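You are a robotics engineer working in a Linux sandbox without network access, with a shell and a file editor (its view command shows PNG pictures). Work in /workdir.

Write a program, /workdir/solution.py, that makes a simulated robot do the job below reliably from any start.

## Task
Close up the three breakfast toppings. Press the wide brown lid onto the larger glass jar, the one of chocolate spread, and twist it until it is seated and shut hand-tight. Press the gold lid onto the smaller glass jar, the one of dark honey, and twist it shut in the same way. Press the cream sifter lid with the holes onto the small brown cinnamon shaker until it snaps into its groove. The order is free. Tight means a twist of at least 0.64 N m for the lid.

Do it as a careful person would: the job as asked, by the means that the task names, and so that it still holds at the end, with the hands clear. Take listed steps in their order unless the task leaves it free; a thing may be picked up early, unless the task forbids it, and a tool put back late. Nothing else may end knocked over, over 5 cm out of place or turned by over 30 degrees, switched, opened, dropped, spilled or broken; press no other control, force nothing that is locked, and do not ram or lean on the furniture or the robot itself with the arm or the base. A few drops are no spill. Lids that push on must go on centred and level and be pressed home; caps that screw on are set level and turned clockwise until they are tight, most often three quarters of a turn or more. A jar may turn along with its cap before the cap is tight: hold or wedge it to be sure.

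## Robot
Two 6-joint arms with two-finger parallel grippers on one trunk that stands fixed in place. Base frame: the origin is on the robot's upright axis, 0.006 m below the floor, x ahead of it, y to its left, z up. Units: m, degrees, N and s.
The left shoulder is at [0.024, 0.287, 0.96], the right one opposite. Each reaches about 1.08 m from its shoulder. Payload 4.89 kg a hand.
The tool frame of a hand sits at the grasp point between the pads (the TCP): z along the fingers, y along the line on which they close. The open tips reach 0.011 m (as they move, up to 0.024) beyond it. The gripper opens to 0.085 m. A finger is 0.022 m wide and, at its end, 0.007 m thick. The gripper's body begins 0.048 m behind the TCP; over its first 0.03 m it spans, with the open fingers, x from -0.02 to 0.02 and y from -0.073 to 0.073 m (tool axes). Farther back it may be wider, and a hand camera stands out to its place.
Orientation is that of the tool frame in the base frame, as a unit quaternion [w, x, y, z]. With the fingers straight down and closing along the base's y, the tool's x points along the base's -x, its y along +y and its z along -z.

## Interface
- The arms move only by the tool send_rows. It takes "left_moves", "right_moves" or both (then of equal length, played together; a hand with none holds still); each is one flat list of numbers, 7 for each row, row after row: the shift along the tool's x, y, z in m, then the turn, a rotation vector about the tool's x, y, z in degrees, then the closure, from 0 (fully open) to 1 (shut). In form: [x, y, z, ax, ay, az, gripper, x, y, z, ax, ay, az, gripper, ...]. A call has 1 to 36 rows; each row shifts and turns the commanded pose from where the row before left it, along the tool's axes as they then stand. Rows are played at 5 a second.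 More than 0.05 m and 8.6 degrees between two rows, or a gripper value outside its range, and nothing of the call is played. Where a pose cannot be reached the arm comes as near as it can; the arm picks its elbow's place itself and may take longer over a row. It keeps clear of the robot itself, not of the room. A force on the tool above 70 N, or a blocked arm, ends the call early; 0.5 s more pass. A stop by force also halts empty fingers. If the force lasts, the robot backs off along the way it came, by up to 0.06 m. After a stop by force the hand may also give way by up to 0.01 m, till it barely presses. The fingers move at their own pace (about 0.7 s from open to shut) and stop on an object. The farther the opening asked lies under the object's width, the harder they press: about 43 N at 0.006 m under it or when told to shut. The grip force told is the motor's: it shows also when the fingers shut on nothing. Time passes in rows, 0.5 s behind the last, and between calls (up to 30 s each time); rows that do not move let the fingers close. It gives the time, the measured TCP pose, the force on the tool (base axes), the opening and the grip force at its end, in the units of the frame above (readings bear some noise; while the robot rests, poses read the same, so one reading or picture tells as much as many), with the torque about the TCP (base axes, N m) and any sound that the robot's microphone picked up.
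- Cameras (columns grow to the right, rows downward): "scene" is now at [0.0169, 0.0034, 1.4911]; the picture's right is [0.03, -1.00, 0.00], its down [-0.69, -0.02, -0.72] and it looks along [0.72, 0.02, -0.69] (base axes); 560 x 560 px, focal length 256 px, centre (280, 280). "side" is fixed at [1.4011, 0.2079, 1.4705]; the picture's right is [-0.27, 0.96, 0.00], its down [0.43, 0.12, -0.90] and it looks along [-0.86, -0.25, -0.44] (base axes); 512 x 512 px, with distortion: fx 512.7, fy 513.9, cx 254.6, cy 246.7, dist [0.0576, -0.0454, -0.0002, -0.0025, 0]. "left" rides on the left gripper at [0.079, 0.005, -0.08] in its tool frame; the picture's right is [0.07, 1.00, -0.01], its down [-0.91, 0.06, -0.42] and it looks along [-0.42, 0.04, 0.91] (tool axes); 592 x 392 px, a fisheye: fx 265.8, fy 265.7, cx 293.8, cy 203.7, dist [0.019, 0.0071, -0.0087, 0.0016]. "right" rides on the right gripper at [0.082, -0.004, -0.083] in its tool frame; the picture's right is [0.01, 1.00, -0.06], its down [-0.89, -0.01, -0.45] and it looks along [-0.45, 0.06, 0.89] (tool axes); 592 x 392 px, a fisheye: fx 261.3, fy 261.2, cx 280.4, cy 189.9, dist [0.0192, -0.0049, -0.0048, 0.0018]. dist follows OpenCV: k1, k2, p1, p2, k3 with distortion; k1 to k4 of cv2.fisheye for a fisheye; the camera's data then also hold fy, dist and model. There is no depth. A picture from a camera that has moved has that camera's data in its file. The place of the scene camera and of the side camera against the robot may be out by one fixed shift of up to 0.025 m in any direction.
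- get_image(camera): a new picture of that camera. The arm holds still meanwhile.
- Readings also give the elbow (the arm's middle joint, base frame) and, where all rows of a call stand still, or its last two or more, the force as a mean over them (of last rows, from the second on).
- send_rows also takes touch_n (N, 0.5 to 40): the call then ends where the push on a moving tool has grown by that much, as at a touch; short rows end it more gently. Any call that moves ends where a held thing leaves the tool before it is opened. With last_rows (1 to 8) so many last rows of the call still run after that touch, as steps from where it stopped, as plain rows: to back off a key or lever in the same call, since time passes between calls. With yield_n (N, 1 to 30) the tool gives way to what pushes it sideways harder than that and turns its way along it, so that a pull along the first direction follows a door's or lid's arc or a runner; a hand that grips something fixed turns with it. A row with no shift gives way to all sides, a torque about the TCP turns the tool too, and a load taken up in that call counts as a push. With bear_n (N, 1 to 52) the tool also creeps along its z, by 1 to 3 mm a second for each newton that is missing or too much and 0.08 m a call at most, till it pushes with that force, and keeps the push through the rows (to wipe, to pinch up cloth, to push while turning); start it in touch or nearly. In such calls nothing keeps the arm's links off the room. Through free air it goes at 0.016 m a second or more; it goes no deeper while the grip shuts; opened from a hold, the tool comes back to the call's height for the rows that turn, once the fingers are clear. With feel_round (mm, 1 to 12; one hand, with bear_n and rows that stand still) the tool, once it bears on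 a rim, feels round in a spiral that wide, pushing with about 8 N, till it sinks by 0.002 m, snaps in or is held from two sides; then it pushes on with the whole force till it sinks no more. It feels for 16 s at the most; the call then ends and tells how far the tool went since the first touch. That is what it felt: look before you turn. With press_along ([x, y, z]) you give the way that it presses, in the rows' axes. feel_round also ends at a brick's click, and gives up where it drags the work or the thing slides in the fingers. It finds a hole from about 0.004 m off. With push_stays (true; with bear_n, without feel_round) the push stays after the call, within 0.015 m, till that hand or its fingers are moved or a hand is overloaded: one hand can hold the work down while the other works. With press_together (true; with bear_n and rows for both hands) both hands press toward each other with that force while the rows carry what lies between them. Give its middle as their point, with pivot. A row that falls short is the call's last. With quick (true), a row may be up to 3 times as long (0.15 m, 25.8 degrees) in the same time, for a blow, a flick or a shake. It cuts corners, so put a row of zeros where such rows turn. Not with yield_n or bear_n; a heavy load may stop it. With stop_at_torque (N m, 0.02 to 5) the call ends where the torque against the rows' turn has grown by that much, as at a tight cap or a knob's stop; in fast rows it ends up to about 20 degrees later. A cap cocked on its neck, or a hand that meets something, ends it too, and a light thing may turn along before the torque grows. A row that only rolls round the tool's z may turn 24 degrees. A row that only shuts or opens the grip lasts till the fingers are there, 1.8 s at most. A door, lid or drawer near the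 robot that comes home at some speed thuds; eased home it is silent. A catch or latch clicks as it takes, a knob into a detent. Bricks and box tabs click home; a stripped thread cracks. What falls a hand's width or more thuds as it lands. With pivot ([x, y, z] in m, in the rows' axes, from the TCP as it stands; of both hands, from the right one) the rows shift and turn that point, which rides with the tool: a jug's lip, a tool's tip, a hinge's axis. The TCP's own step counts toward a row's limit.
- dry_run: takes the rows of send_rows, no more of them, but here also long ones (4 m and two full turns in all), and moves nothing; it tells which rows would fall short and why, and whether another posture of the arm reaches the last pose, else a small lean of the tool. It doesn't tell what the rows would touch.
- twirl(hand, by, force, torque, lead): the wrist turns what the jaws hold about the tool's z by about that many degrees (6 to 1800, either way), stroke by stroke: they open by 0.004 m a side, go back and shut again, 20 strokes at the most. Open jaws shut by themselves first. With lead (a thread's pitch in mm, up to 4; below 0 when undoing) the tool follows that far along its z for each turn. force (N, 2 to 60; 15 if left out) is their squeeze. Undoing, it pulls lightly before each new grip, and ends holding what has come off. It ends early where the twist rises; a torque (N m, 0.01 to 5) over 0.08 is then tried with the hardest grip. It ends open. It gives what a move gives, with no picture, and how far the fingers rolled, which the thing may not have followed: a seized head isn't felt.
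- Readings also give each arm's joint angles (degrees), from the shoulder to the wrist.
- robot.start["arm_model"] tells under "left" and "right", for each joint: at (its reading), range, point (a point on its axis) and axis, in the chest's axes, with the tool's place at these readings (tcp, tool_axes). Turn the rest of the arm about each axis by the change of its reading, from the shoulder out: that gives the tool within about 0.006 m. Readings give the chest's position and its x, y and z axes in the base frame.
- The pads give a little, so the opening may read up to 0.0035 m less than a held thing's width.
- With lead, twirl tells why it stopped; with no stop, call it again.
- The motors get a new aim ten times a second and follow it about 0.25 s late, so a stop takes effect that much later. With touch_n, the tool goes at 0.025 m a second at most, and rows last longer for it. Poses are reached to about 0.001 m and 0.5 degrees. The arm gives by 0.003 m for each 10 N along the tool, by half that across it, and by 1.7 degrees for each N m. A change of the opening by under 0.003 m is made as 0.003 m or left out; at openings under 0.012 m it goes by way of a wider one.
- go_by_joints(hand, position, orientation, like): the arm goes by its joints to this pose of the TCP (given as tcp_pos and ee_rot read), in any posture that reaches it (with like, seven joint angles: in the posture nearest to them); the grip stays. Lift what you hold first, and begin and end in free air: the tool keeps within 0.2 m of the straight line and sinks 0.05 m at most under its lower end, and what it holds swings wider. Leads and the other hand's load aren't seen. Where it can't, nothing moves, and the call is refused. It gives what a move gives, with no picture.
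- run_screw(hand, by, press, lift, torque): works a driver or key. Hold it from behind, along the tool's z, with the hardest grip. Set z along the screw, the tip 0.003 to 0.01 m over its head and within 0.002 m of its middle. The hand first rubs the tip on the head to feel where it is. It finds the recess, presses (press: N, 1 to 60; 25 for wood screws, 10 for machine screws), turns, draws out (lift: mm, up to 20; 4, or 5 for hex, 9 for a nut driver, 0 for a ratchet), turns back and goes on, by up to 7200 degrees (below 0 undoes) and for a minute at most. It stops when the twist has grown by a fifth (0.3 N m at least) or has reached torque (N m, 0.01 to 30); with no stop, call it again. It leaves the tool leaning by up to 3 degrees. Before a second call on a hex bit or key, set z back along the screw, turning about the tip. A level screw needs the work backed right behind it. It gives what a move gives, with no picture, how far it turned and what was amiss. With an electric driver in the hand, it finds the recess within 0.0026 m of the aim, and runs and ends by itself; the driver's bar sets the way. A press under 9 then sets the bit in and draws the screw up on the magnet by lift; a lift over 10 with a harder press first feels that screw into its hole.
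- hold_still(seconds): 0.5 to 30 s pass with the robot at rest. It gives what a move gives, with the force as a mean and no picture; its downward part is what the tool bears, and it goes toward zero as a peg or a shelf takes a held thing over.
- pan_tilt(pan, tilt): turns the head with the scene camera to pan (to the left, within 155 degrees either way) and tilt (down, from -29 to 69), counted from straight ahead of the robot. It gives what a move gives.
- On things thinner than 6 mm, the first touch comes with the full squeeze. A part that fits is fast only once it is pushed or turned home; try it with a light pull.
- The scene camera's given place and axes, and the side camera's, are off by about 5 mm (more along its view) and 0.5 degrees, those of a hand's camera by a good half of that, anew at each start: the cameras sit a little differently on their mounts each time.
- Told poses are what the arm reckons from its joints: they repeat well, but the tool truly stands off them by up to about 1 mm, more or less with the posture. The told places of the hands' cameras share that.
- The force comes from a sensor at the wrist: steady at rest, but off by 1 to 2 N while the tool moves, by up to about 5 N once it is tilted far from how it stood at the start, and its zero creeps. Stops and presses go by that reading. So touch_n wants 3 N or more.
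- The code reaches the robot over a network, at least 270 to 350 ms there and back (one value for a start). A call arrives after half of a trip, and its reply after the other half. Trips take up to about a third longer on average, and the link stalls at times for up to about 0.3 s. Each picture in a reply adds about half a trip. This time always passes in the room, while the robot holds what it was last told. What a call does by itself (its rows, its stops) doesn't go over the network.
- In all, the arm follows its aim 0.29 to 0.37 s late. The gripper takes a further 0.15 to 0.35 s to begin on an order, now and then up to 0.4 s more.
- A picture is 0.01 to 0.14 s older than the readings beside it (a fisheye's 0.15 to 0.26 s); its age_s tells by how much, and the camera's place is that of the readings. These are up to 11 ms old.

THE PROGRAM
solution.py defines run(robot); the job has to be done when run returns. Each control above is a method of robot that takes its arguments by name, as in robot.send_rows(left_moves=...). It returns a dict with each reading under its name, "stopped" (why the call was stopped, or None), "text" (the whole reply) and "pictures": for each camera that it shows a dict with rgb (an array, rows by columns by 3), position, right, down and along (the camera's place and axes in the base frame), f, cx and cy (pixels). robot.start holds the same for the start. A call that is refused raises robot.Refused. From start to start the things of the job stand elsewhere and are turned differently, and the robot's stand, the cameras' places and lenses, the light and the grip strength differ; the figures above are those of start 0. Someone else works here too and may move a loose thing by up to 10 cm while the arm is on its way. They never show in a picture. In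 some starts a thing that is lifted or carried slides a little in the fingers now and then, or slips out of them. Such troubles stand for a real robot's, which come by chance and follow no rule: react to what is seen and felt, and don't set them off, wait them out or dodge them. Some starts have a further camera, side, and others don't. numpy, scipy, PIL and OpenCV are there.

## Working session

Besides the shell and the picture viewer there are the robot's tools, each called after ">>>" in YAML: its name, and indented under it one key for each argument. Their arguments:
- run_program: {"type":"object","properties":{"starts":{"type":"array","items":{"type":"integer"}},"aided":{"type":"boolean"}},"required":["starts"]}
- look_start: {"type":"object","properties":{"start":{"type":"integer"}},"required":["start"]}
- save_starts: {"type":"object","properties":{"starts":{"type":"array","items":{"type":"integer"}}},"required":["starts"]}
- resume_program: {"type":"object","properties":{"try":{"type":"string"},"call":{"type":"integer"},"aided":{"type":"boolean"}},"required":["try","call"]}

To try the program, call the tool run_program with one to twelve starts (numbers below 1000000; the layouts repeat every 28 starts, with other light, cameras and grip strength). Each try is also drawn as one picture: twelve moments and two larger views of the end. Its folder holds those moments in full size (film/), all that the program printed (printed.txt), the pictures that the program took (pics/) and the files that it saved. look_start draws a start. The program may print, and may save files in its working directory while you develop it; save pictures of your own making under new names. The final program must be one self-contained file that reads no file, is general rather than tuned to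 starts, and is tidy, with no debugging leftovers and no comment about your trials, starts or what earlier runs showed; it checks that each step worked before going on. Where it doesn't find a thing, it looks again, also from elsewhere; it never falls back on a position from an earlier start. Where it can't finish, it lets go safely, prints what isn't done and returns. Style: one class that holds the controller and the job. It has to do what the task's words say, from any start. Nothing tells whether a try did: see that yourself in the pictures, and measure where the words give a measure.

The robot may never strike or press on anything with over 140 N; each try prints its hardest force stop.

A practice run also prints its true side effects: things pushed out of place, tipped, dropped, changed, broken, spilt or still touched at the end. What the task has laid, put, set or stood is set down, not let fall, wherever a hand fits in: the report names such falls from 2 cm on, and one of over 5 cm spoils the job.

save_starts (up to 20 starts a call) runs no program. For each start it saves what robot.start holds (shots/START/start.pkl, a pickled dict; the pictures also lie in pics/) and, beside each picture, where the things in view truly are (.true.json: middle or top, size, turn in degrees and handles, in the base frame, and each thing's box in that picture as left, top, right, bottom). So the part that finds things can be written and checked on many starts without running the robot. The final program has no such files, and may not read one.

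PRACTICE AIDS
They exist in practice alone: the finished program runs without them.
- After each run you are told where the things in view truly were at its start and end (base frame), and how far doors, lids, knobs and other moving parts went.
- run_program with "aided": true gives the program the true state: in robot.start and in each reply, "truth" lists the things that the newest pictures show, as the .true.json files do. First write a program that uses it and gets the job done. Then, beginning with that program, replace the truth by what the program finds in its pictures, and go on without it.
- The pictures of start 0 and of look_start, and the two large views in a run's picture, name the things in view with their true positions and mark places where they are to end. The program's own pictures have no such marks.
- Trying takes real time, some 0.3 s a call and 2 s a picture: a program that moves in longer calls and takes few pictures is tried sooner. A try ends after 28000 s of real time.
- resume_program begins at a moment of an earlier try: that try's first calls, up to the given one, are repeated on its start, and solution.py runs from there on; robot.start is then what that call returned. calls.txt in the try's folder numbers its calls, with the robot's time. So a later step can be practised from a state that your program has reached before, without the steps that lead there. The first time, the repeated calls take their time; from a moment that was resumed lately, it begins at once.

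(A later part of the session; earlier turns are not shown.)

```bash
cd /workdir/dev && cat p1_cam.py p2_map.py
```

```text
"""Closes the chocolate-spread jar, the honey jar and the cinnamon shaker.

The hand cameras are calibrated on the speckled counter, which also gives the counter's height
and a map of what stands on it. Each jar is held from the side by the left hand while the right
hand sets its lid on and twists it tight. The sifter lid is pressed on until it snaps.
Lengths are in metres and angles in degrees.
"""
import itertools
from types import SimpleNamespace

import cv2
import numpy as np
from scipy import ndimage
from scipy.optimize import least_squares, minimize
from scipy.spatial.transform import Rotation

HANDS = ("left", "right")
UP = np.array([0.0, 0.0, 1.0])
FULL_GAP = 0.085


# ---------------------------------------------------------------- geometry

def turned(vector):
    """Rotation matrix of a rotation vector."""
    return Rotation.from_rotvec(np.asarray(vector, float), degrees=True).as_matrix()


def turn_between(first, second):
    """Rotation vector, in the first frame's axes, that leads to the second frame."""
    return Rotation.from_matrix(first.T @ second).as_rotvec(degrees=True)


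def toward(heading):
    """Level unit vector of a heading."""
    angle = np.radians(heading)
    return np.stack([np.cos(angle), np.sin(angle), np.zeros_like(angle)], -1)


def heading_of(vector):
    return float(np.degrees(np.arctan2(vector[1], vector[0])))


def near_angle(angle, middle):
    """The same direction, within half a turn of a middle."""
    return middle + (angle - middle + 180.0) % 360.0 - 180.0


def closeness(heading, other):
    """From 1 for the same heading down to 0 for one that differs by 55 degrees or more."""
    return np.clip(1.0 - np.abs(near_angle(heading - other, 0.0)) / 55.0, 0.0, 1.0)


def top_frame(heading, lean=0.0, lean_heading=None):
    """Fingers down, with the camera behind the hand and looking toward the heading.

    The fingers may lean toward a second heading, or else toward the camera's side.
    """
    swing = turned(lean * toward((heading + 180.0 if lean_heading is None else lean_heading) - 90.0))
    return swing @ np.column_stack([-toward(heading), toward(heading + 90.0), -UP])


def side_frame(heading):
    """Fingers nearly level toward the heading, with the camera on top."""
    return top_frame(heading + 180.0, 75.0)


def swing_and_heading(frame):
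    """Splits a frame into the fingers' lean, as a rotation vector, and a top frame's heading."""
    axis = np.cross(-UP, frame[:, 2])
    sine = np.linalg.norm(axis) + 1e-12
    swing = axis / sine * np.degrees(np.arctan2(sine, -frame[2, 2]))
    return swing, heading_of(-(turned(-swing) @ frame)[:, 0])


def box_points(xs, ys, zs, spacing):
    """Points that fill a box."""
    lines = [np.linspace(a, b, int(np.ceil(abs(b - a) / spacing)) + 1) for a, b in (xs, ys, zs)]
    return np.stack(np.meshgrid(*lines, indexing="ij"), -1).reshape(-1, 3)


def tip_reach(gap):
    """How far the fingertips reach beyond the TCP at an opening."""
    return float(np.interp(gap, [0.0, 0.045, 0.06, 0.07, 0.0765, 0.085],
                           [0.024, 0.0225, 0.0198, 0.017, 0.0146, 0.011]))


def gripper_boxes(gap):
    """The gripper as boxes in the tool frame: palm, then pad and links of each finger."""
    half, tip = gap / 2, tip_reach(gap)
    boxes = [((-0.02, 0.02), (-0.042, 0.042), (-0.09, -0.046))]
    for side in (-1, 1):
        boxes += [((-0.011, 0.011), (side * half, side * (half + 0.013)), (tip - 0.038, tip)),
                  ((-0.018, 0.018), (side * half, side * (half + 0.03)), (-0.09, tip - 0.04)),
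                  ((-0.019, 0.019), (side * (half - 0.012), side * half), (-0.09, tip - 0.05))]
    return boxes


def level_grid(xs, ys, z):
    """Points of a level grid; rows follow x and columns y."""
    x, y = np.meshgrid(xs, ys, indexing="ij")
    return np.stack([x, y, np.full_like(x, z)], -1).astype(np.float32)


# ---------------------------------------------------------------- cameras

def lens_curve(view, angle):
    square = angle * angle
    k = view.dist
    return angle * (1 + square * (k[0] + square * (k[1] + square * (k[2] + square * k[3]))))


def project(view, points):
    """Pixels at which a view shows points of the base frame."""
    kind = points.dtype
    local = (points - view.position.astype(kind)) @ view.axes.astype(kind)
    off = np.hypot(local[..., 0], local[..., 1]) + 1e-9
    angle = np.minimum(np.arctan2(off, local[..., 2]), 1.45)
    bent = lens_curve(view, angle)
    return view.centre.astype(kind) + view.focal.astype(kind) * local[..., :2] * (bent / off)[..., None]


def rays(view, pixels):
    """Unit rays of pixels, in the camera's own axes."""
    flat = (pixels - view.centre) / view.focal
    bent = np.linalg.norm(flat, axis=-1, keepdims=True) + 1e-9
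    angle = np.arctan(bent)
    for _ in range(8):
        angle += bent - lens_curve(view, angle)
    return np.concatenate([flat / bent * np.sin(angle), np.cos(angle)], -1)


def sample(image, pixels):
    """Values of an image at pixels that come as a two-dimensional array."""
    return cv2.remap(image, pixels.astype(np.float32), None, cv2.INTER_LINEAR)


def make_view(camera, picture, tcp, tool, gap):
    """A hand camera's picture with its data and the hand's pose and opening."""
    view = SimpleNamespace(
        camera=camera, rgb=np.asarray(picture["rgb"], np.float32), tcp=tcp, tool=tool, gap=gap,
        told_position=np.array(picture["position"], float),
        told_axes=np.column_stack([picture["right"], picture["down"], picture["along"]]),
        focal=np.array([picture["f"], picture.get("fy", picture["f"])], float),
        centre=np.array([picture["cx"], picture["cy"]], float),
        dist=[float(k) for k in picture["dist"]])
    correct_view(view, np.zeros(6))
    return view


def corrected_pose(view, mount):
    """The camera's place and axes with the shift and turn of its mount applied."""
    return view.told_position + view.told_axes @ mount[:3], view.told_axes @ turned(mount[3:])


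def correct_view(view, mount):
    """Applies a mount's correction and masks the pixels that don't show the room."""
    view.position, view.axes = corrected_pose(view, mount)
    rows, columns = np.indices(view.rgb.shape[:2])
    seen = (np.hypot(columns - view.centre[0], rows - view.centre[1]) <= 1.09 * view.focal[0]).astype(np.uint8)
    for box in gripper_boxes(view.gap):
        corners = project(view, view.tcp + box_points(*box, 0.02) @ view.tool.T)
        cv2.fillConvexPoly(seen, cv2.convexHull(corners.round().astype(np.int32)), 0)
    margin = 5 if mount.any() else 21
    view.seen = cv2.erode(seen, np.ones((margin, margin), np.uint8), borderValue=0).astype(np.float32)


def blur(image, sigma):
    return cv2.GaussianBlur(image, (0, 0), sigma)


def speckle(view, grid, fine, coarse):
    """The counter's pattern on a level grid as a view shows it, and where it shows it."""
    pixels = project(view, grid)
    shade = np.log(sample(view.rgb.mean(2), pixels) + 25.0)
    distance = np.linalg.norm(grid - view.position.astype(np.float32), axis=-1)
    steep = view.position[2] - grid[..., 2] > 0.4 * distance
    return blur(shade, fine) - blur(shade, coarse), (sample(view.seen, pixels) > 0.99) & steep


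def rough_counter_height(views):
    """The level at which the views agree best on what they show."""
    lowest = min(view.position[2] for view in views)
    levels = np.arange(lowest - 0.65, lowest - 0.15, 0.002)
    scores = []
    for level in levels:
        grid = level_grid(np.arange(0.42, 0.9, 0.003), np.arange(-0.65, 0.05, 0.003), level)
        patterns = [speckle(view, grid, 1.2, 5.0) for view in views]
        signs = [np.tanh(pattern / 0.05) * ndimage.binary_erosion(shown, iterations=4)
                 for pattern, shown in patterns]
        scores.append(sum((a * b).sum() for a, b in itertools.combinations(signs, 2)))
    return float(levels[np.argmax(scores)])


def match_counter(views, level, search):
    """Spots of the counter that two views both show, as (view, view, rays, rays)."""
    cell, half = 0.00125, 12
    grid = level_grid(np.arange(0.33, 1.05, cell), np.arange(-0.62, 0.62, cell), level)
    patterns = [speckle(view, grid, 0.9, 5.0) for view in views]
    reach = half + search
    inside = [ndimage.minimum_filter(shown, 2 * reach + 1, mode="constant") for _, shown in patterns]
    matches = []
    for i, j in itertools.combinations(range(len(views)), 2):
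        pairs = []
        for row, column in np.argwhere((inside[i] & inside[j])[::20, ::20]) * 20:
            patch = patterns[i][0][row - half:row + half + 1, column - half:column + half + 1]
            field = patterns[j][0][row - reach:row + reach + 1, column - reach:column + reach + 1]
            fit = cv2.matchTemplate(field, patch, cv2.TM_CCOEFF_NORMED)
            _, best, _, (c, r) = cv2.minMaxLoc(fit)
            if best > 0.8 and 0 < r < 2 * search and 0 < c < 2 * search:
                shift = [r - search + peak_offset(*fit[r - 1:r + 2, c]),
                         c - search + peak_offset(*fit[r, c - 1:c + 2]), 0.0]
                pairs.append((grid[row, column], grid[row, column] + cell * np.array(shift)))
        if len(pairs) >= 6:
            pairs = np.array(pairs, float)
            matches.append((i, j, rays(views[i], project(views[i], pairs[:, 0])),
                            rays(views[j], project(views[j], pairs[:, 1]))))
    return matches


def peak_offset(before, peak, after):
    """Where a parabola through three neighbouring values peaks, in steps from the middle one."""
    return 0.5 * (before - after) / np.minimum(before - 2 * peak + after, -1e-9)


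def calibrate(views, level, touched=False):
    """Fits both camera mounts and the counter's height; also gives the median misfit."""
    def misfits(values):
        poses = []
        for view, play in zip(views, values[13:].reshape(-1, 3)):
            first = 6 * HANDS.index(view.camera)
            position, axes = corrected_pose(view, values[first:first + 6] * scale)
            poses.append((position + 0.001 * play, axes))

        def on_counter(index, directions):
            position, axes = poses[index]
            lines = directions @ axes.T
            return position[:2] + lines[:, :2] * (0.001 * values[12] - position[2]) / lines[:, 2:]

        errors = [(on_counter(i, a) - on_counter(j, b)).ravel() / 0.0004 for i, j, a, b in matches]
        return np.concatenate(errors)

    def cost(values):
        errors = misfits(values)
        return np.concatenate([np.sign(errors) * np.sqrt(np.log1p(errors ** 2)),
                               values[:12], [(values[12] - told) * 100.0 * touched], values[13:] * 8.0])

    scale = np.array([0.001] * 3 + [0.1] * 3)
    told = 1000 * level
    values = np.concatenate([np.zeros(12), [told], np.zeros(3 * len(views))])
    for search in (5,) if touched else (18, 5):
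        matches = match_counter(views, level, search)
        if not matches:
            return None, level, np.inf
        values = least_squares(cost, values, max_nfev=30).x
        level = 0.001 * values[12]
        mounts = {hand: values[6 * i:6 * i + 6] * scale for i, hand in enumerate(HANDS)}
        for view in views:
            correct_view(view, mounts[view.camera])
    return mounts, level, 0.0004 * float(np.median(np.abs(misfits(values))))
from p1_cam import *  # dev


# ---------------------------------------------------------------- what stands on the counter

MAP_CELL = 0.005
MAP_X = np.arange(0.3, 1.1, MAP_CELL)
MAP_Y = np.arange(-0.65, 0.65, MAP_CELL)
MAP_Z = np.arange(0.0, 0.25, MAP_CELL)
MAP_PLACES = level_grid(MAP_X, MAP_Y, 0.0)[..., :2]
MAP_TOP = 0.16
FINE_CELL = 0.00125
FINE_X = np.arange(0.3, 1.2, FINE_CELL)
FINE_Y = np.arange(-0.7, 0.7, FINE_CELL)


def sample_fine(table, places=MAP_PLACES):
    """Values of a fine map of the counter at places."""
    return sample(table, ((places - [FINE_X[0], FINE_Y[0]]) / FINE_CELL)[..., ::-1])


def large_patches(cells, least):
    """The cells that lie in patches of at least so many."""
    patches, _ = ndimage.label(cells)
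    return (np.bincount(patches.ravel())[patches] >= least) & cells


def bare_counter(views, level):
    """Fine maps of where another view confirms each view's pattern, and of the best agreement."""
    grid = level_grid(FINE_X, FINE_Y, level)
    patterns, shown = zip(*[speckle(view, grid, 1.1, 2.2) for view in views])
    signs = [np.tanh(pattern / 0.015) for pattern in patterns]
    powers = [blur(sign ** 2, 3.5) for sign in signs]
    masks, best = np.zeros((len(views),) + grid.shape[:2], np.uint8), np.zeros(grid.shape[:2], np.float32)
    for i, j in itertools.combinations(range(len(views)), 2):
        if np.linalg.norm((views[i].position - views[j].position)[:2]) > 0.1:
            agreement = 2 * blur(signs[i] * signs[j], 3.5) / (powers[i] + powers[j] + 0.2) * shown[i] * shown[j]
            masks[[i, j]] |= cv2.morphologyEx((agreement > 0.55).astype(np.uint8), cv2.MORPH_OPEN, round_kernel(8))
            best = np.maximum(best, agreement)
    return masks * large_patches(masks.any(0), 0.004 / FINE_CELL ** 2), best


def round_kernel(radius):
    return cv2.getStructuringElement(cv2.MORPH_ELLIPSE, (2 * radius + 1, 2 * radius + 1))


def island_weights(views, level):
    """How much each cell of the map looks like the middle of a small thing on the counter."""
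    masks, _ = bare_counter(views, level)
    bare = sample_fine(masks.max(0)).astype(np.float32)
    around, within = (cv2.filter2D(bare, -1, ring_kernel(*ring)) for ring in ((0.05, 0.09), (0.0, 0.02)))
    return np.clip(0.3 + 2.0 * around, 0.0, 1.0) * (1.0 - 0.7 * within)


def ring_kernel(inner, outer):
    """Takes the mean over a ring of map cells."""
    offsets = np.arange(-20, 21) * MAP_CELL
    distance = np.hypot(offsets[:, None], offsets)
    ring = (distance >= inner) & (distance <= outer)
    return (ring / ring.sum()).astype(np.float32)


def front_edge(free):
    """The x of the counter's straight front edge in each column of the map."""
    ys, xs = MAP_Y[free.any(0)], MAP_X[free.argmax(0)[free.any(0)]]
    lines = [np.polyfit(ys[[i, j]], xs[[i, j]], 1) for i, j in itertools.combinations(range(0, len(ys), 8), 2)]
    return np.polyval(max(lines, key=lambda line: (np.abs(np.polyval(line, ys) - xs) < 0.006).sum()), MAP_Y)


def clutter_map(views, level, known):
    """Maps the counter, where it is free, and an upper bound of the heights of what stands on it.

    Space is free where bare counter shows through it; thin, flat things show as patches of poor
    agreement. The known things, given as (place, radius), are left out.
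    """
    masks, agreement = bare_counter(views, level)
    free, flat = sample_fine(masks.max(0)), sample_fine(blur(agreement, 3.0)) < 0.6
    inland = MAP_X[:, None] > front_edge(free) + 0.02
    for place, radius in known:
        near = np.linalg.norm(MAP_PLACES - place, axis=-1) < radius + 0.015
        free[near], flat[near] = 1, False
    free = cv2.morphologyEx(free, cv2.MORPH_CLOSE, round_kernel(1)) * inland
    solid = (1 - free) * inland
    overhang = cv2.dilate(solid, round_kernel(3))
    heights = np.zeros(free.shape, np.float32)
    for height in np.arange(0.0, MAP_TOP, MAP_CELL):
        solid = cv2.dilate(solid, round_kernel(1)) & overhang
        for view, mask in zip(views, masks):
            above = view.position[2] - level
            if above > height + 0.03:
                ends = view.position[:2] + (MAP_PLACES - view.position[:2]) * above / (above - height)
                solid[sample_fine(mask, ends) > 0] = 0
        solid = cv2.morphologyEx(solid, cv2.MORPH_OPEN, round_kernel(1 if height < 0.025 else 3))
        heights[solid > 0] = height + MAP_CELL
    return inland, free > 0, np.maximum(heights, 0.01 * large_patches(flat & inland, 8))


def look_up(table, points):
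    """Values of a flat or a spatial map at points, whose heights count from the counter."""
    corner = np.array([MAP_X[0], MAP_Y[0], 0.0])[:table.ndim]
    cells = np.rint((points[..., :table.ndim] - corner) / MAP_CELL).astype(int)
    return table[tuple(np.moveaxis(np.clip(cells, 0, np.array(table.shape) - 1), -1, 0))]


def distance_field(heights):
    """The distance from the mapped things for each cell over the counter; below zero inside them."""
    air = MAP_Z >= heights[..., None]
    return ndimage.distance_transform_edt(air, MAP_CELL) - ndimage.distance_transform_edt(~air, MAP_CELL)


def hand_body(gap):
    """Balls that stand for a hand with its camera and wrist: centres in the tool frame, radii."""
    camera = ((0.06, 0.1), (-0.02, 0.02), (-0.115, -0.075))
    corners = np.concatenate([box_points(*box, 0.022) for box in gripper_boxes(gap) + [camera]])
    wrist = np.outer(np.arange(0.11, 0.29, 0.02), -UP)
    return np.concatenate([corners, wrist]), np.repeat([0.0, 0.042], [len(corners), len(wrist)])


def hand_room(field, positions, frame, gap=FULL_GAP):
    """How far a hand keeps from the things, for TCP positions counted from the counter."""
    centres, radii = hand_body(gap)
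    return (look_up(field, positions[..., None, :] + centres @ frame.T) - radii).min(-1)


def way_costs(toll, start):
    """The least cost of a way from a cell to each cell of a grid, given each cell's toll."""
    costs = np.full(toll.shape, np.inf)
    costs[start] = 0.0
    for _ in range(2 * len(toll)):
        padded = np.pad(costs, 1, constant_values=np.inf)
        for i, j in itertools.product(range(3), repeat=2):
            if (i, j) != (1, 1):
                before = padded[i:i + toll.shape[0], j:j + toll.shape[1]]
                costs = np.minimum(costs, before + np.hypot(i - 1, j - 1) * toll)
    return costs


def cheapest_way(costs, goal):
    """The cells of the cheapest way to a goal."""
    padded = np.pad(costs, 1, constant_values=np.inf)
    way = [goal]
    while costs[way[-1]] > 0:
        i, j = way[-1]
        step = np.unravel_index(padded[i:i + 3, j:j + 3].argmin(), (3, 3))
        way.append((i + step[0] - 1, j + step[1] - 1))
    return way[::-1]
```

```bash
cd /workdir/dev && cat p3_find.py; cat t20.py state.py tail.py moved.py ed.py build.py logs.py p9_log.py
```

```text
from p2_map import *  # dev


# ---------------------------------------------------------------- finding the round things

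def looks(circles, tints, glass=False, edge=0.35):
    """How a round thing looks from above.

    The circles (radius, height) make its outline. The first bounds the coloured disc; in glass,
    the others narrow the sight of it. A tint is brightness, redness and yellowness, as logarithms
    against the counter, with spreads. The outline lies where the tint has faded to `edge`.
    """
    return SimpleNamespace(circles=np.array(circles), tints=np.array(tints, np.float32), glass=glass, edge=edge)


def job_things():
    """The vessels, each with its lid, in nominal sizes.

    width is what the fingers find, grip the TCP's height over the foot (top_grip for a jar that
    is carried), overlap how far a shut lid reaches under the rim, and base the foot's height.
    """
    def thing(name, radius, height, width, **more):
        return SimpleNamespace(name=name, radius=radius, height=height, width=width,
                               place=None, base=0.0, tried=[], **more)

    def vessel(*sizes, **more):
        return thing(*sizes, home=None, heading=None, lid_on=False, turn=0.0, shut=False, **more)

    sifter = thing("sifter lid", 0.033, 0.015, 0.0645, grip=0.0178, overlap=0.0045, looks=looks(
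        [(0.0295, 0.0142), (0.0333, 0.0015)], [((0.6, 0.16, 0.08), (0.25, 0.11, 0.1))]))
    brown = thing("brown lid", 0.037, 0.02, 0.073, grip=0.02, overlap=0.016, looks=looks(
        [(0.0362, 0.019), (0.0367, 0.0)], [((-0.03, 0.23, 0.19), (0.22, 0.06, 0.1))]))
    gold = thing("gold lid", 0.03, 0.014, 0.0595, grip=0.0225, overlap=0.01, looks=looks(
        [(0.0293, 0.013), (0.0298, 0.0)], [((0.0, 0.11, 0.56), (0.35, 0.08, 0.16))]))
    shaker = vessel("cinnamon shaker", 0.0315, 0.0465, 0.062, lid=sifter, looks=looks(
        [(0.028, 0.046)], [((-1.2, 0.4, 0.23), (0.35, 0.14, 0.2))], edge=0.75))
    chocolate = vessel("chocolate-spread jar", 0.039, 0.11, 0.0775, lid=brown, grip=0.054, top_grip=0.087, looks=looks(
        [(0.0345, 0.06), (0.0295, 0.095), (0.0295, 0.11)],
        [((-1.1, 0.5, 0.45), (0.25, 0.08, 0.15)), ((-0.65, 0.32, 0.18), (0.22, 0.13, 0.2)),
         ((-0.42, 0.12, 0.02), (0.22, 0.07, 0.07))], glass=True))
    honey = vessel("honey jar", 0.035, 0.096, 0.0695, lid=gold, grip=0.047, top_grip=0.069, looks=looks(
        [(0.031, 0.045), (0.0232, 0.083), (0.0232, 0.096)],
        [((-1.1, 0.34, -0.05), (0.25, 0.16, 0.08)), ((-0.62, 0.07, -0.05), (0.22, 0.06, 0.06))], glass=True))
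    return shaker, chocolate, honey


COUNTER_SPREAD = np.array([0.3, 0.04, 0.07], np.float32)
AROUND = toward(np.arange(0.0, 360.0, 3.0))


def add_tint(view, level):
    """Gives a view the tint of each of its pixels."""
    shade = np.log(view.rgb + 10.0)
    tint = np.stack([shade.mean(2), shade[..., 0] - shade[..., 1], shade[..., 1] - shade[..., 2]], -1)
    grid = level_grid(np.arange(0.46, 1.0, 0.005), np.arange(-0.55, 0.5, 0.005), level)
    pixels = project(view, grid)
    distance = np.where(sample(view.seen, pixels) > 0.99, np.linalg.norm(grid - view.position, axis=-1), np.inf)
    view.tint = tint - np.median(sample(tint, pixels)[distance <= 2 * distance.min()], axis=0)


def likeness(model, tint):
    """How well tints fit a thing, from 0 to 1."""
    misses = [(((tint - np.float32(mean)) / np.float32(spread)) ** 2).sum(-1) for mean, spread in model.tints]
    return np.exp(-0.25 * np.min(misses, axis=0))


def candidates(model, views, level, allowed):
    """The likeliest places of a thing, best first; `allowed` weighs the cells of the map."""
    radius, height = model.circles[0]
    grid = level_grid(MAP_X, MAP_Y, level + height)
    inner, outer = ring_kernel(0.0, 0.9 * radius), ring_kernel(1.25 * radius, 1.7 * radius)
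    total, weight = 0.0, 0.15
    for view in views:
        pixels = project(view, grid)
        seen = sample(view.seen, pixels)
        like = sample(blur(likeness(model, view.tint), 1.5), pixels) * seen
        steep = (view.position[2] - grid[..., 2]) / np.linalg.norm(grid - view.position, axis=-1)
        total += steep ** 4 * cv2.filter2D(like, -1, inner - 0.7 * outer)
        weight += steep ** 4 * cv2.filter2D(seen, -1, inner)
    score = total / weight * allowed
    places = []
    while score.max() > 0.1 and len(places) < 3:
        places.append(MAP_PLACES[np.unravel_index(score.argmax(), score.shape)].astype(float))
        score[np.linalg.norm(MAP_PLACES - places[-1], axis=-1) < 0.05] = 0.0
    return places


def outline(model, foot, eye, grow):
    """Points of an upright thing's outline as seen from a place, one for each direction around it."""
    radii, heights = model.circles.T
    spread = (radii - (AROUND @ (eye - foot))[:, None]) / (eye[2] - foot[2] - heights)
    which = spread.argmin(1) if model.glass else spread.argmax(1)
    return foot + AROUND * (radii[which, None] + grow) + heights[which, None] * UP


def edges_near(model, view, points, width):
    """The nearest strong edge on the line through each point: its offset and its strength."""
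    offsets = np.arange(-0.012, 0.01201, 0.0002)
    pixels = project(view, points[:, None] + offsets[:, None] * AROUND[:, None])
    tint = sample(view.tint, pixels) / COUNTER_SPREAD
    own = np.median(tint[:, 20:45], axis=(0, 1))
    share = ndimage.gaussian_filter1d(tint @ own / (own @ own + 1e-6), 0.8, 0, mode="wrap")
    strength = np.maximum(-ndimage.gaussian_filter1d(np.tanh((share - model.edge) / 0.3), 2.5, 1, order=1), 0.0)
    strength *= sample(view.seen, pixels) > 0.99
    rows = np.arange(len(points))
    peaks = strength * (strength == ndimage.maximum_filter1d(strength, 3, axis=1))
    best = 1 + (np.sqrt(peaks) * np.exp(-0.5 * (offsets / width) ** 2))[:, 1:-1].argmax(1)
    fine = np.clip(peak_offset(*(strength[rows, best + i] for i in (-1, 0, 1))), -0.5, 0.5)
    return offsets[best] + 0.0002 * fine, strength[rows, best]


def fit_outline(model, view, foot):
    """Fits the place and size of an upright thing's outline, starting from a place of its foot.

    In the result, grow is the change of the radius and support the share that lies on an edge.
    """
    def posed(values):
        return foot + np.r_[0.02 * values[:2], 0.0], view.position, 0.001 * values[2]

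    def misses(values):
        return ((outline(model, *posed(values)) - view.position) * normals).sum(1)

    def cost(values):
        errors = misses(values) / (0.3 * width)
        return np.concatenate([weights * np.sign(errors) * np.sqrt(np.log1p(errors ** 2)), values])

    values = np.zeros(3)
    for width in (0.006, 0.004, 0.002, 0.0012, 0.001):
        points = outline(model, *posed(values))
        offsets, strength = edges_near(model, view, points, width)
        normals = np.cross(points + offsets[:, None] * AROUND - view.position, np.cross(UP, AROUND))
        normals /= (normals * AROUND).sum(1, keepdims=True)
        weights = np.clip(strength / 0.08, 0.0, 1.0)
        values = least_squares(cost, values, method="lm").x
    place, _, grow = posed(values)
    fit = SimpleNamespace(foot=place, grow=grow, support=np.mean(weights * (np.abs(misses(values)) < 0.0007)))
    fit.edges, fit.weights = points + offsets[:, None] * AROUND, weights  # dbg
    return fit


def picture_slide(before, after, border):
    """By how many pixels the upper and the lower half of a patch have moved down between two views."""
    def grain(view):
        shade = blur(np.log(view.rgb.mean(2) + 10.0), 1.0)
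        down, right = np.gradient(shade)
        slope = right + 1j * down
        return slope ** 2 / (np.abs(slope) ** 2 + 0.02 ** 2)

    inside = cv2.fillConvexPoly(np.zeros_like(before.seen), border.round().astype(np.int32), 1.0) * before.seen
    first, second = grain(before) * inside, grain(after)
    shifts = np.arange(-20, 21)
    fits = np.array([(first.conj() * np.roll(second, -shift, 0)).real.sum(1) for shift in shifts])
    halves = np.split(fits, [int(border[:, 1].mean())], axis=1)
    return [shifts[half.sum(1).argmax()] for half in halves]
from state import *
import time
ims=[]
for d in sorted(sum((glob.glob('../runs/'+a) for a in sys.argv[1:]),[])):
    J=job_of(d); im=draw(J); out=[]; t=time.time()
    def lidplan(h,v):
        fr,ht=J.plan_lid(h,v); out.append('h%.0f%s'%(swing_and_heading(fr)[1],'^'*(ht==.16))); cv2.polylines(im,[np.array([pix(p) for p in (v.lid.place,J.camera_over(h,v.place,0,fr),v.place)])],False,(255,255,255),1); v.lid.place=None
    def do(j,p,col):
        out.append(None if p is None else getattr(p,"hand","-")[0]+str(round(float(p.cost),2)))
        if p and len(p.way)>1:
            cv2.polylines(im,[np.array([pix(k) for k in p.way])],False,col,1); j.home=j.place if j.home is None else j.home; j.place=p.way[-1]
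    lidplan('left',J.shaker); sideways(J)
    for jar,other,col in zip(J.jars,J.jars[::-1],((0,255,0),(0,255,255))):
        p=J.plan_work(jar)
        if not p: out.append('park'); do(other,J.plan_parking(other,jar),(0,0,255)); p=J.plan_work(jar)
        do(jar,p,col)
        if p: lidplan('right',jar)
    for jar in J.jars[::-1]:
        if jar.home is not None:
            m=np.linalg.norm(J.spots_round(jar)[...,:2]-jar.home,axis=-1); out.append('back'); do(jar,J.plan_carry(jar,10*m),(255,200,0))
    out.append([round(float(np.linalg.norm(j.place-j.home)),3) for j in J.jars if j.home is not None]); print(d[-11:],*out,'%.0fs'%(time.time()-t)); cv2.putText(im,d[-7:],(5,15),0,.5,(255,255,255)); ims.append(im)
mont([i[:,60:470] for i in ims],4,'/tmp/a.png' if len(sys.argv)<4 else '/tmp/b.png')
from show import *
KEY=dict(zip(('sifter lid','brown lid','gold lid','cinnamon shaker','chocolate-spread jar','honey jar'),('sifter','brown','gold','shaker','choc','honey')))
def job_of(d,fresh=False):
    L=load(d); J=Breakfast(SimpleNamespace(start=L[0]['read'])); G=[e for e in L if e['name']=='get_image']
    S=[e for e in G if 'survey' in e['where']][3:]; after=[e for e in G if 'survey' not in e['where']][0]
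    J.level,J.mounts=after['level'],after['mounts']
    for t in J.things: t.place=after['places'][t.name]
    if fresh or not os.path.exists(d+'/map.pkl'):
        for e in S: e['level'],e['mounts']=J.level,J.mounts
        V=[view(e) for e in S]
        pickle.dump((clutter_map(V,J.level,[(t.place,t.radius) for t in J.standing()]),{v.camera:v.tool.T@(v.position-v.tcp) for v in V}),open(d+'/map.pkl','wb'))
    (J.counter,J.free,J.heights),J.eyes=pickle.load(open(d+'/map.pkl','rb')); J.clutter=distance_field(J.heights)
    J.T={}
    for e in L[:S[-1]['i']]: J.T.update(truth(e))
    return J
def sideways(J): J.left_is_sideways=True
def pix(p,sc=2): return (int((0.65-p[1])/MAP_CELL*sc),int((1.1-p[0])/MAP_CELL*sc))
def draw(J,sc=2):
    im=np.zeros(J.free.shape+(3,),'u1'); im[J.free]=(90,90,90); h=J.heights
    im[h>0]=cv2.applyColorMap((h/0.16*255).astype('u1'),cv2.COLORMAP_JET)[h>0]
    im=cv2.resize(im[::-1,::-1],None,fx=sc,fy=sc,interpolation=cv2.INTER_NEAREST)
    for t in J.standing(): cv2.circle(im,pix(t.place,sc),int(t.radius/MAP_CELL*sc),(255,255,255),1)
    for n,t in J.T.items():
        if n not in KEY.values() and 'size' in t and max(t['size'])<.2: cv2.circle(im,pix(t['centre'],sc),int(min(t['size'][:2])/2/MAP_CELL*sc),(255,0,255),1)
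    return im
from logs import *
L=load(glob.glob('../runs/'+sys.argv[1])[0]); a,b=int(sys.argv[2]),int(sys.argv[3]); names=sys.argv[4:]
for e in L[a:b or None]:
    r=e['read']; T=truth(e)
    if e['name']=='get_image': print(e['i'],'look',e['where'][-2],os.path.basename(e.get('file',''))); continue
    h='left' if 'left_moves' in e['kw'] or e['kw'].get('hand')=='left' else 'right'
    R=Rotation.from_quat(np.roll(r[h+'_ee_rot'],-1)).as_matrix()
    c=lambda v,k=1,d=0:','.join(f'{x*k:.{d}f}' for x in v)
    print(e['i'],'/'.join(w for w in e['where'][-2:]),h[0].upper(),c(r[h+'_tcp_pos'],1000,1),'h%.0f'%swing_and_heading(R)[1],'F',c(r[h+'_wrist_force']),'M',c(r[h+'_moment'],1,2),'g%.1f'%(r[h+'_finger_gap']*1000),(r['stopped'] or '')[:30],r.get('heard',''),' '.join(f"{n}:{c(T[n]['centre'],1000)} y{T[n]['yaw']:.0f} t{T[n]['tilt']}" for n in names if n in T))
from logs import *
for d in sorted(glob.glob('../runs/'+sys.argv[1])):
    L=load(d); last={}; thr=float(sys.argv[2]) if len(sys.argv)>2 else 0.003
    print(d)
    for e in L:
        for n,t in truth(e).items():
            if n=='eggshell': continue
            if n in last:
                dd=np.linalg.norm(np.subtract(t['centre'],last[n][1]['centre']))
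                w=e['where']
                if dd>thr and not ('carry_jar' in w and n in('choc','honey','brown','gold')) and not (n in('sifter','brown','gold') and ({'set_lid_on','put_down','tighten','leave_lid'}&set(w))):
                    print('  ',last[n][0],e['i'],'/'.join(w[-3:]),n,round(dd*1000),t['centre'],t.get('tilt'))
            last[n]=(e['i'],t)
class F:
    def __init__(s,p): s.p=p; s.s=open(p).read()
    def rep(s,a,b):
        assert s.s.count(a)==1,(s.s.count(a),a[:70]); s.s=s.s.replace(a,b); s.save(); return s
    def fn(s,name,text):
        import re
        m=re.search(r'^( *)def '+name+r'\(',s.s,re.M); ind=m.group(1)
        n=re.search(r'\n+(?='+(r' {0,%d}'%len(ind))+r'\S)|\n*\Z',s.s[m.end():])
        s.s=s.s[:m.start()]+text.strip('\n')+s.s[m.end()+n.start():] if text else s.s[:m.start()]+s.s[m.end()+n.end():]
        s.save(); return s
    def save(s): open(s.p,'w').write(s.s)
import sys,re
mode=sys.argv[1] if len(sys.argv)>1 else 'dev'
out=[]
for p in ('p1_cam','p2_map','p3_find','p4_job'):
    for l in open(f'/workdir/dev/{p}.py'):
        if l.rstrip().endswith('# dev') or (mode=='final' and l.rstrip().endswith('# dbg')): continue
        out.append(l)
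if mode!='final': out.append(open('/workdir/dev/p9_log.py').read())
if len(sys.argv)>2: out.append(open(sys.argv[2]).read())
open('/workdir/solution.py','w').write(''.join(out))
compile(''.join(out),'s','exec'); print(len(''.join(out).split('\n')),'lines')
import pickle,glob,os,sys,json
from p4_job import *
from mont import mont
from PIL import Image
np.set_printoptions(precision=4,suppress=True,linewidth=200)
NAMES={'choc spread jar':'choc','honey jar':'honey','cinnamon shaker':'shaker','sifter lid':'sifter'}
def tname(t):
    if t['name']=='lid': return 'brown' if max(t['size'])>0.067 else 'gold'
    return NAMES.get(t['name'],t['name'])
def truth(e): return {tname(t):t for t in e['read'].get('truth') or []}
def bgr(a): return np.clip(a[...,::-1],0,255).astype('u1').copy()
def load(d):
    L=pickle.load(open(d+'/log.pkl','rb'))
    files=[f for f in sorted(glob.glob(d+'/pics/*.png')) if not os.path.basename(f).startswith('000')]
    G=[e for e in L if e['name']=='get_image']
    files=files[len(files)-len(G):] if len(files)>=len(G) else files
    for e,f in zip(G,files): e['file']=f
    last=None
    for i,e in enumerate(L):
        e['i']=i
        if 'left_tcp_pos' in e['read']: last=e['read']
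        e['last']=last
    return L
def view(e):
    h=e['kw']['camera']; r=e['last']; p=dict(e['pics'][h]); p['rgb']=np.array(Image.open(e['file']).convert('RGB'))
    v=make_view(h,p,np.array(r[h+'_tcp_pos']),Rotation.from_quat(np.roll(r[h+'_ee_rot'],-1)).as_matrix(),r[h+'_finger_gap'])
    correct_view(v,e['mounts'][h]); add_tint(v,e['level']); return v


import pickle, traceback
_run = run
class Logged:
    def __init__(s, robot):
        s._r = robot; s.start = robot.start; s.Refused = robot.Refused; s.log = []; s.note('start', {}, robot.start)
    def note(s, name, kw, r):
        import sys
        f = sys._getframe(2); st = []; job = None
        while f:
            o = f.f_locals.get('self')
            if type(o).__name__ == 'Breakfast':
                job = o
                if f.f_code.co_name not in ('call', 'play', 'run'): st.append(f.f_code.co_name)
            f = f.f_back
        e = dict(name=name, kw=kw, where=st[::-1], read={k: v for k, v in r.items() if k not in ('pictures', 'text')},
                 pics={c: {k: v for k, v in p.items() if k != 'rgb'} for c, p in r.get('pictures', {}).items()})
        if job and name == 'get_image': e.update(level=job.level, mounts=dict(job.mounts), places={t.name: t.place for t in job.things})
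        s.log.append(e)
    def __getattr__(s, name):
        def call(**kw):
            r = getattr(s._r, name)(**kw); s.note(name, kw, r); return r
        return call
def run(robot):
    L = Logged(robot)
    try: _run(L)
    except Exception: print(traceback.format_exc()[-700:])
    finally: pickle.dump(L.log, open('log.pkl', 'wb'))
```

```bash
cd /workdir/dev && ls ../runs | tail -50 | tr '\n' ' '; nproc; python t20.py '024_*' && ls ../runs/024_*18* ../runs/024_*18*/film
```

```text
016_start12 016_start14 016_start15 016_start16 016_start17 016_start2 016_start3 016_start5 016_start8 016_start9 017_start0 017_start10 017_start12 017_start2 017_start8 018_start14 018_start15 018_start3 018_start5 018_start9 019_start0 019_start10 019_start12 019_start13 020_start0 020_start10 020_start12 020_start13 020_start3 020_start5 021_start12 021_start13 021_start40 021_start8 022_start20 022_start21 022_start22 022_start23 022_start24 022_start25 022_start26 022_start27 023_start23 023_start24 024_start18 024_start19 024_start41 024_start49 024_start51 024_start52 2
024_start18 h-30^ r0.38 h160 r1.22 h-140^ back r0.96 back r0.32 [0.0, 0.0] 16s
024_start19 h40 r0.15 h-30^ r1.01 h30 back r0.4 back r0.08 [0.0, 0.0] 18s
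024_start41 h130 r0.05 h170 r0.65 h-70 back r0.58 back r0.04 [0.0, 0.02] 16s
024_start49 h60 -0.0 h160 park r0.15 r0.25 h-70 back r0.24 back r0.15 [0.0, 0.0] 30s
024_start51 h60 -0.0 h170 l0.98 h50^ back r1.97 [0.106] 11s
024_start52 h130 -0.0 h160 l0.94 h30 back r1.38 [0.042] 12s
../runs/024_start18:
calls.txt
film
film.png
log.pkl
map.pkl
pics
printed.txt
solution.py

../runs/024_start18/film:
00_0s.png
01_27s.png
02_69s.png
03_98s.png
04_125s.png
05_165s.png
06_238s.png
07_301s.png
08_375s.png
09_466s.png
10_653s.png
11_770s.png
```

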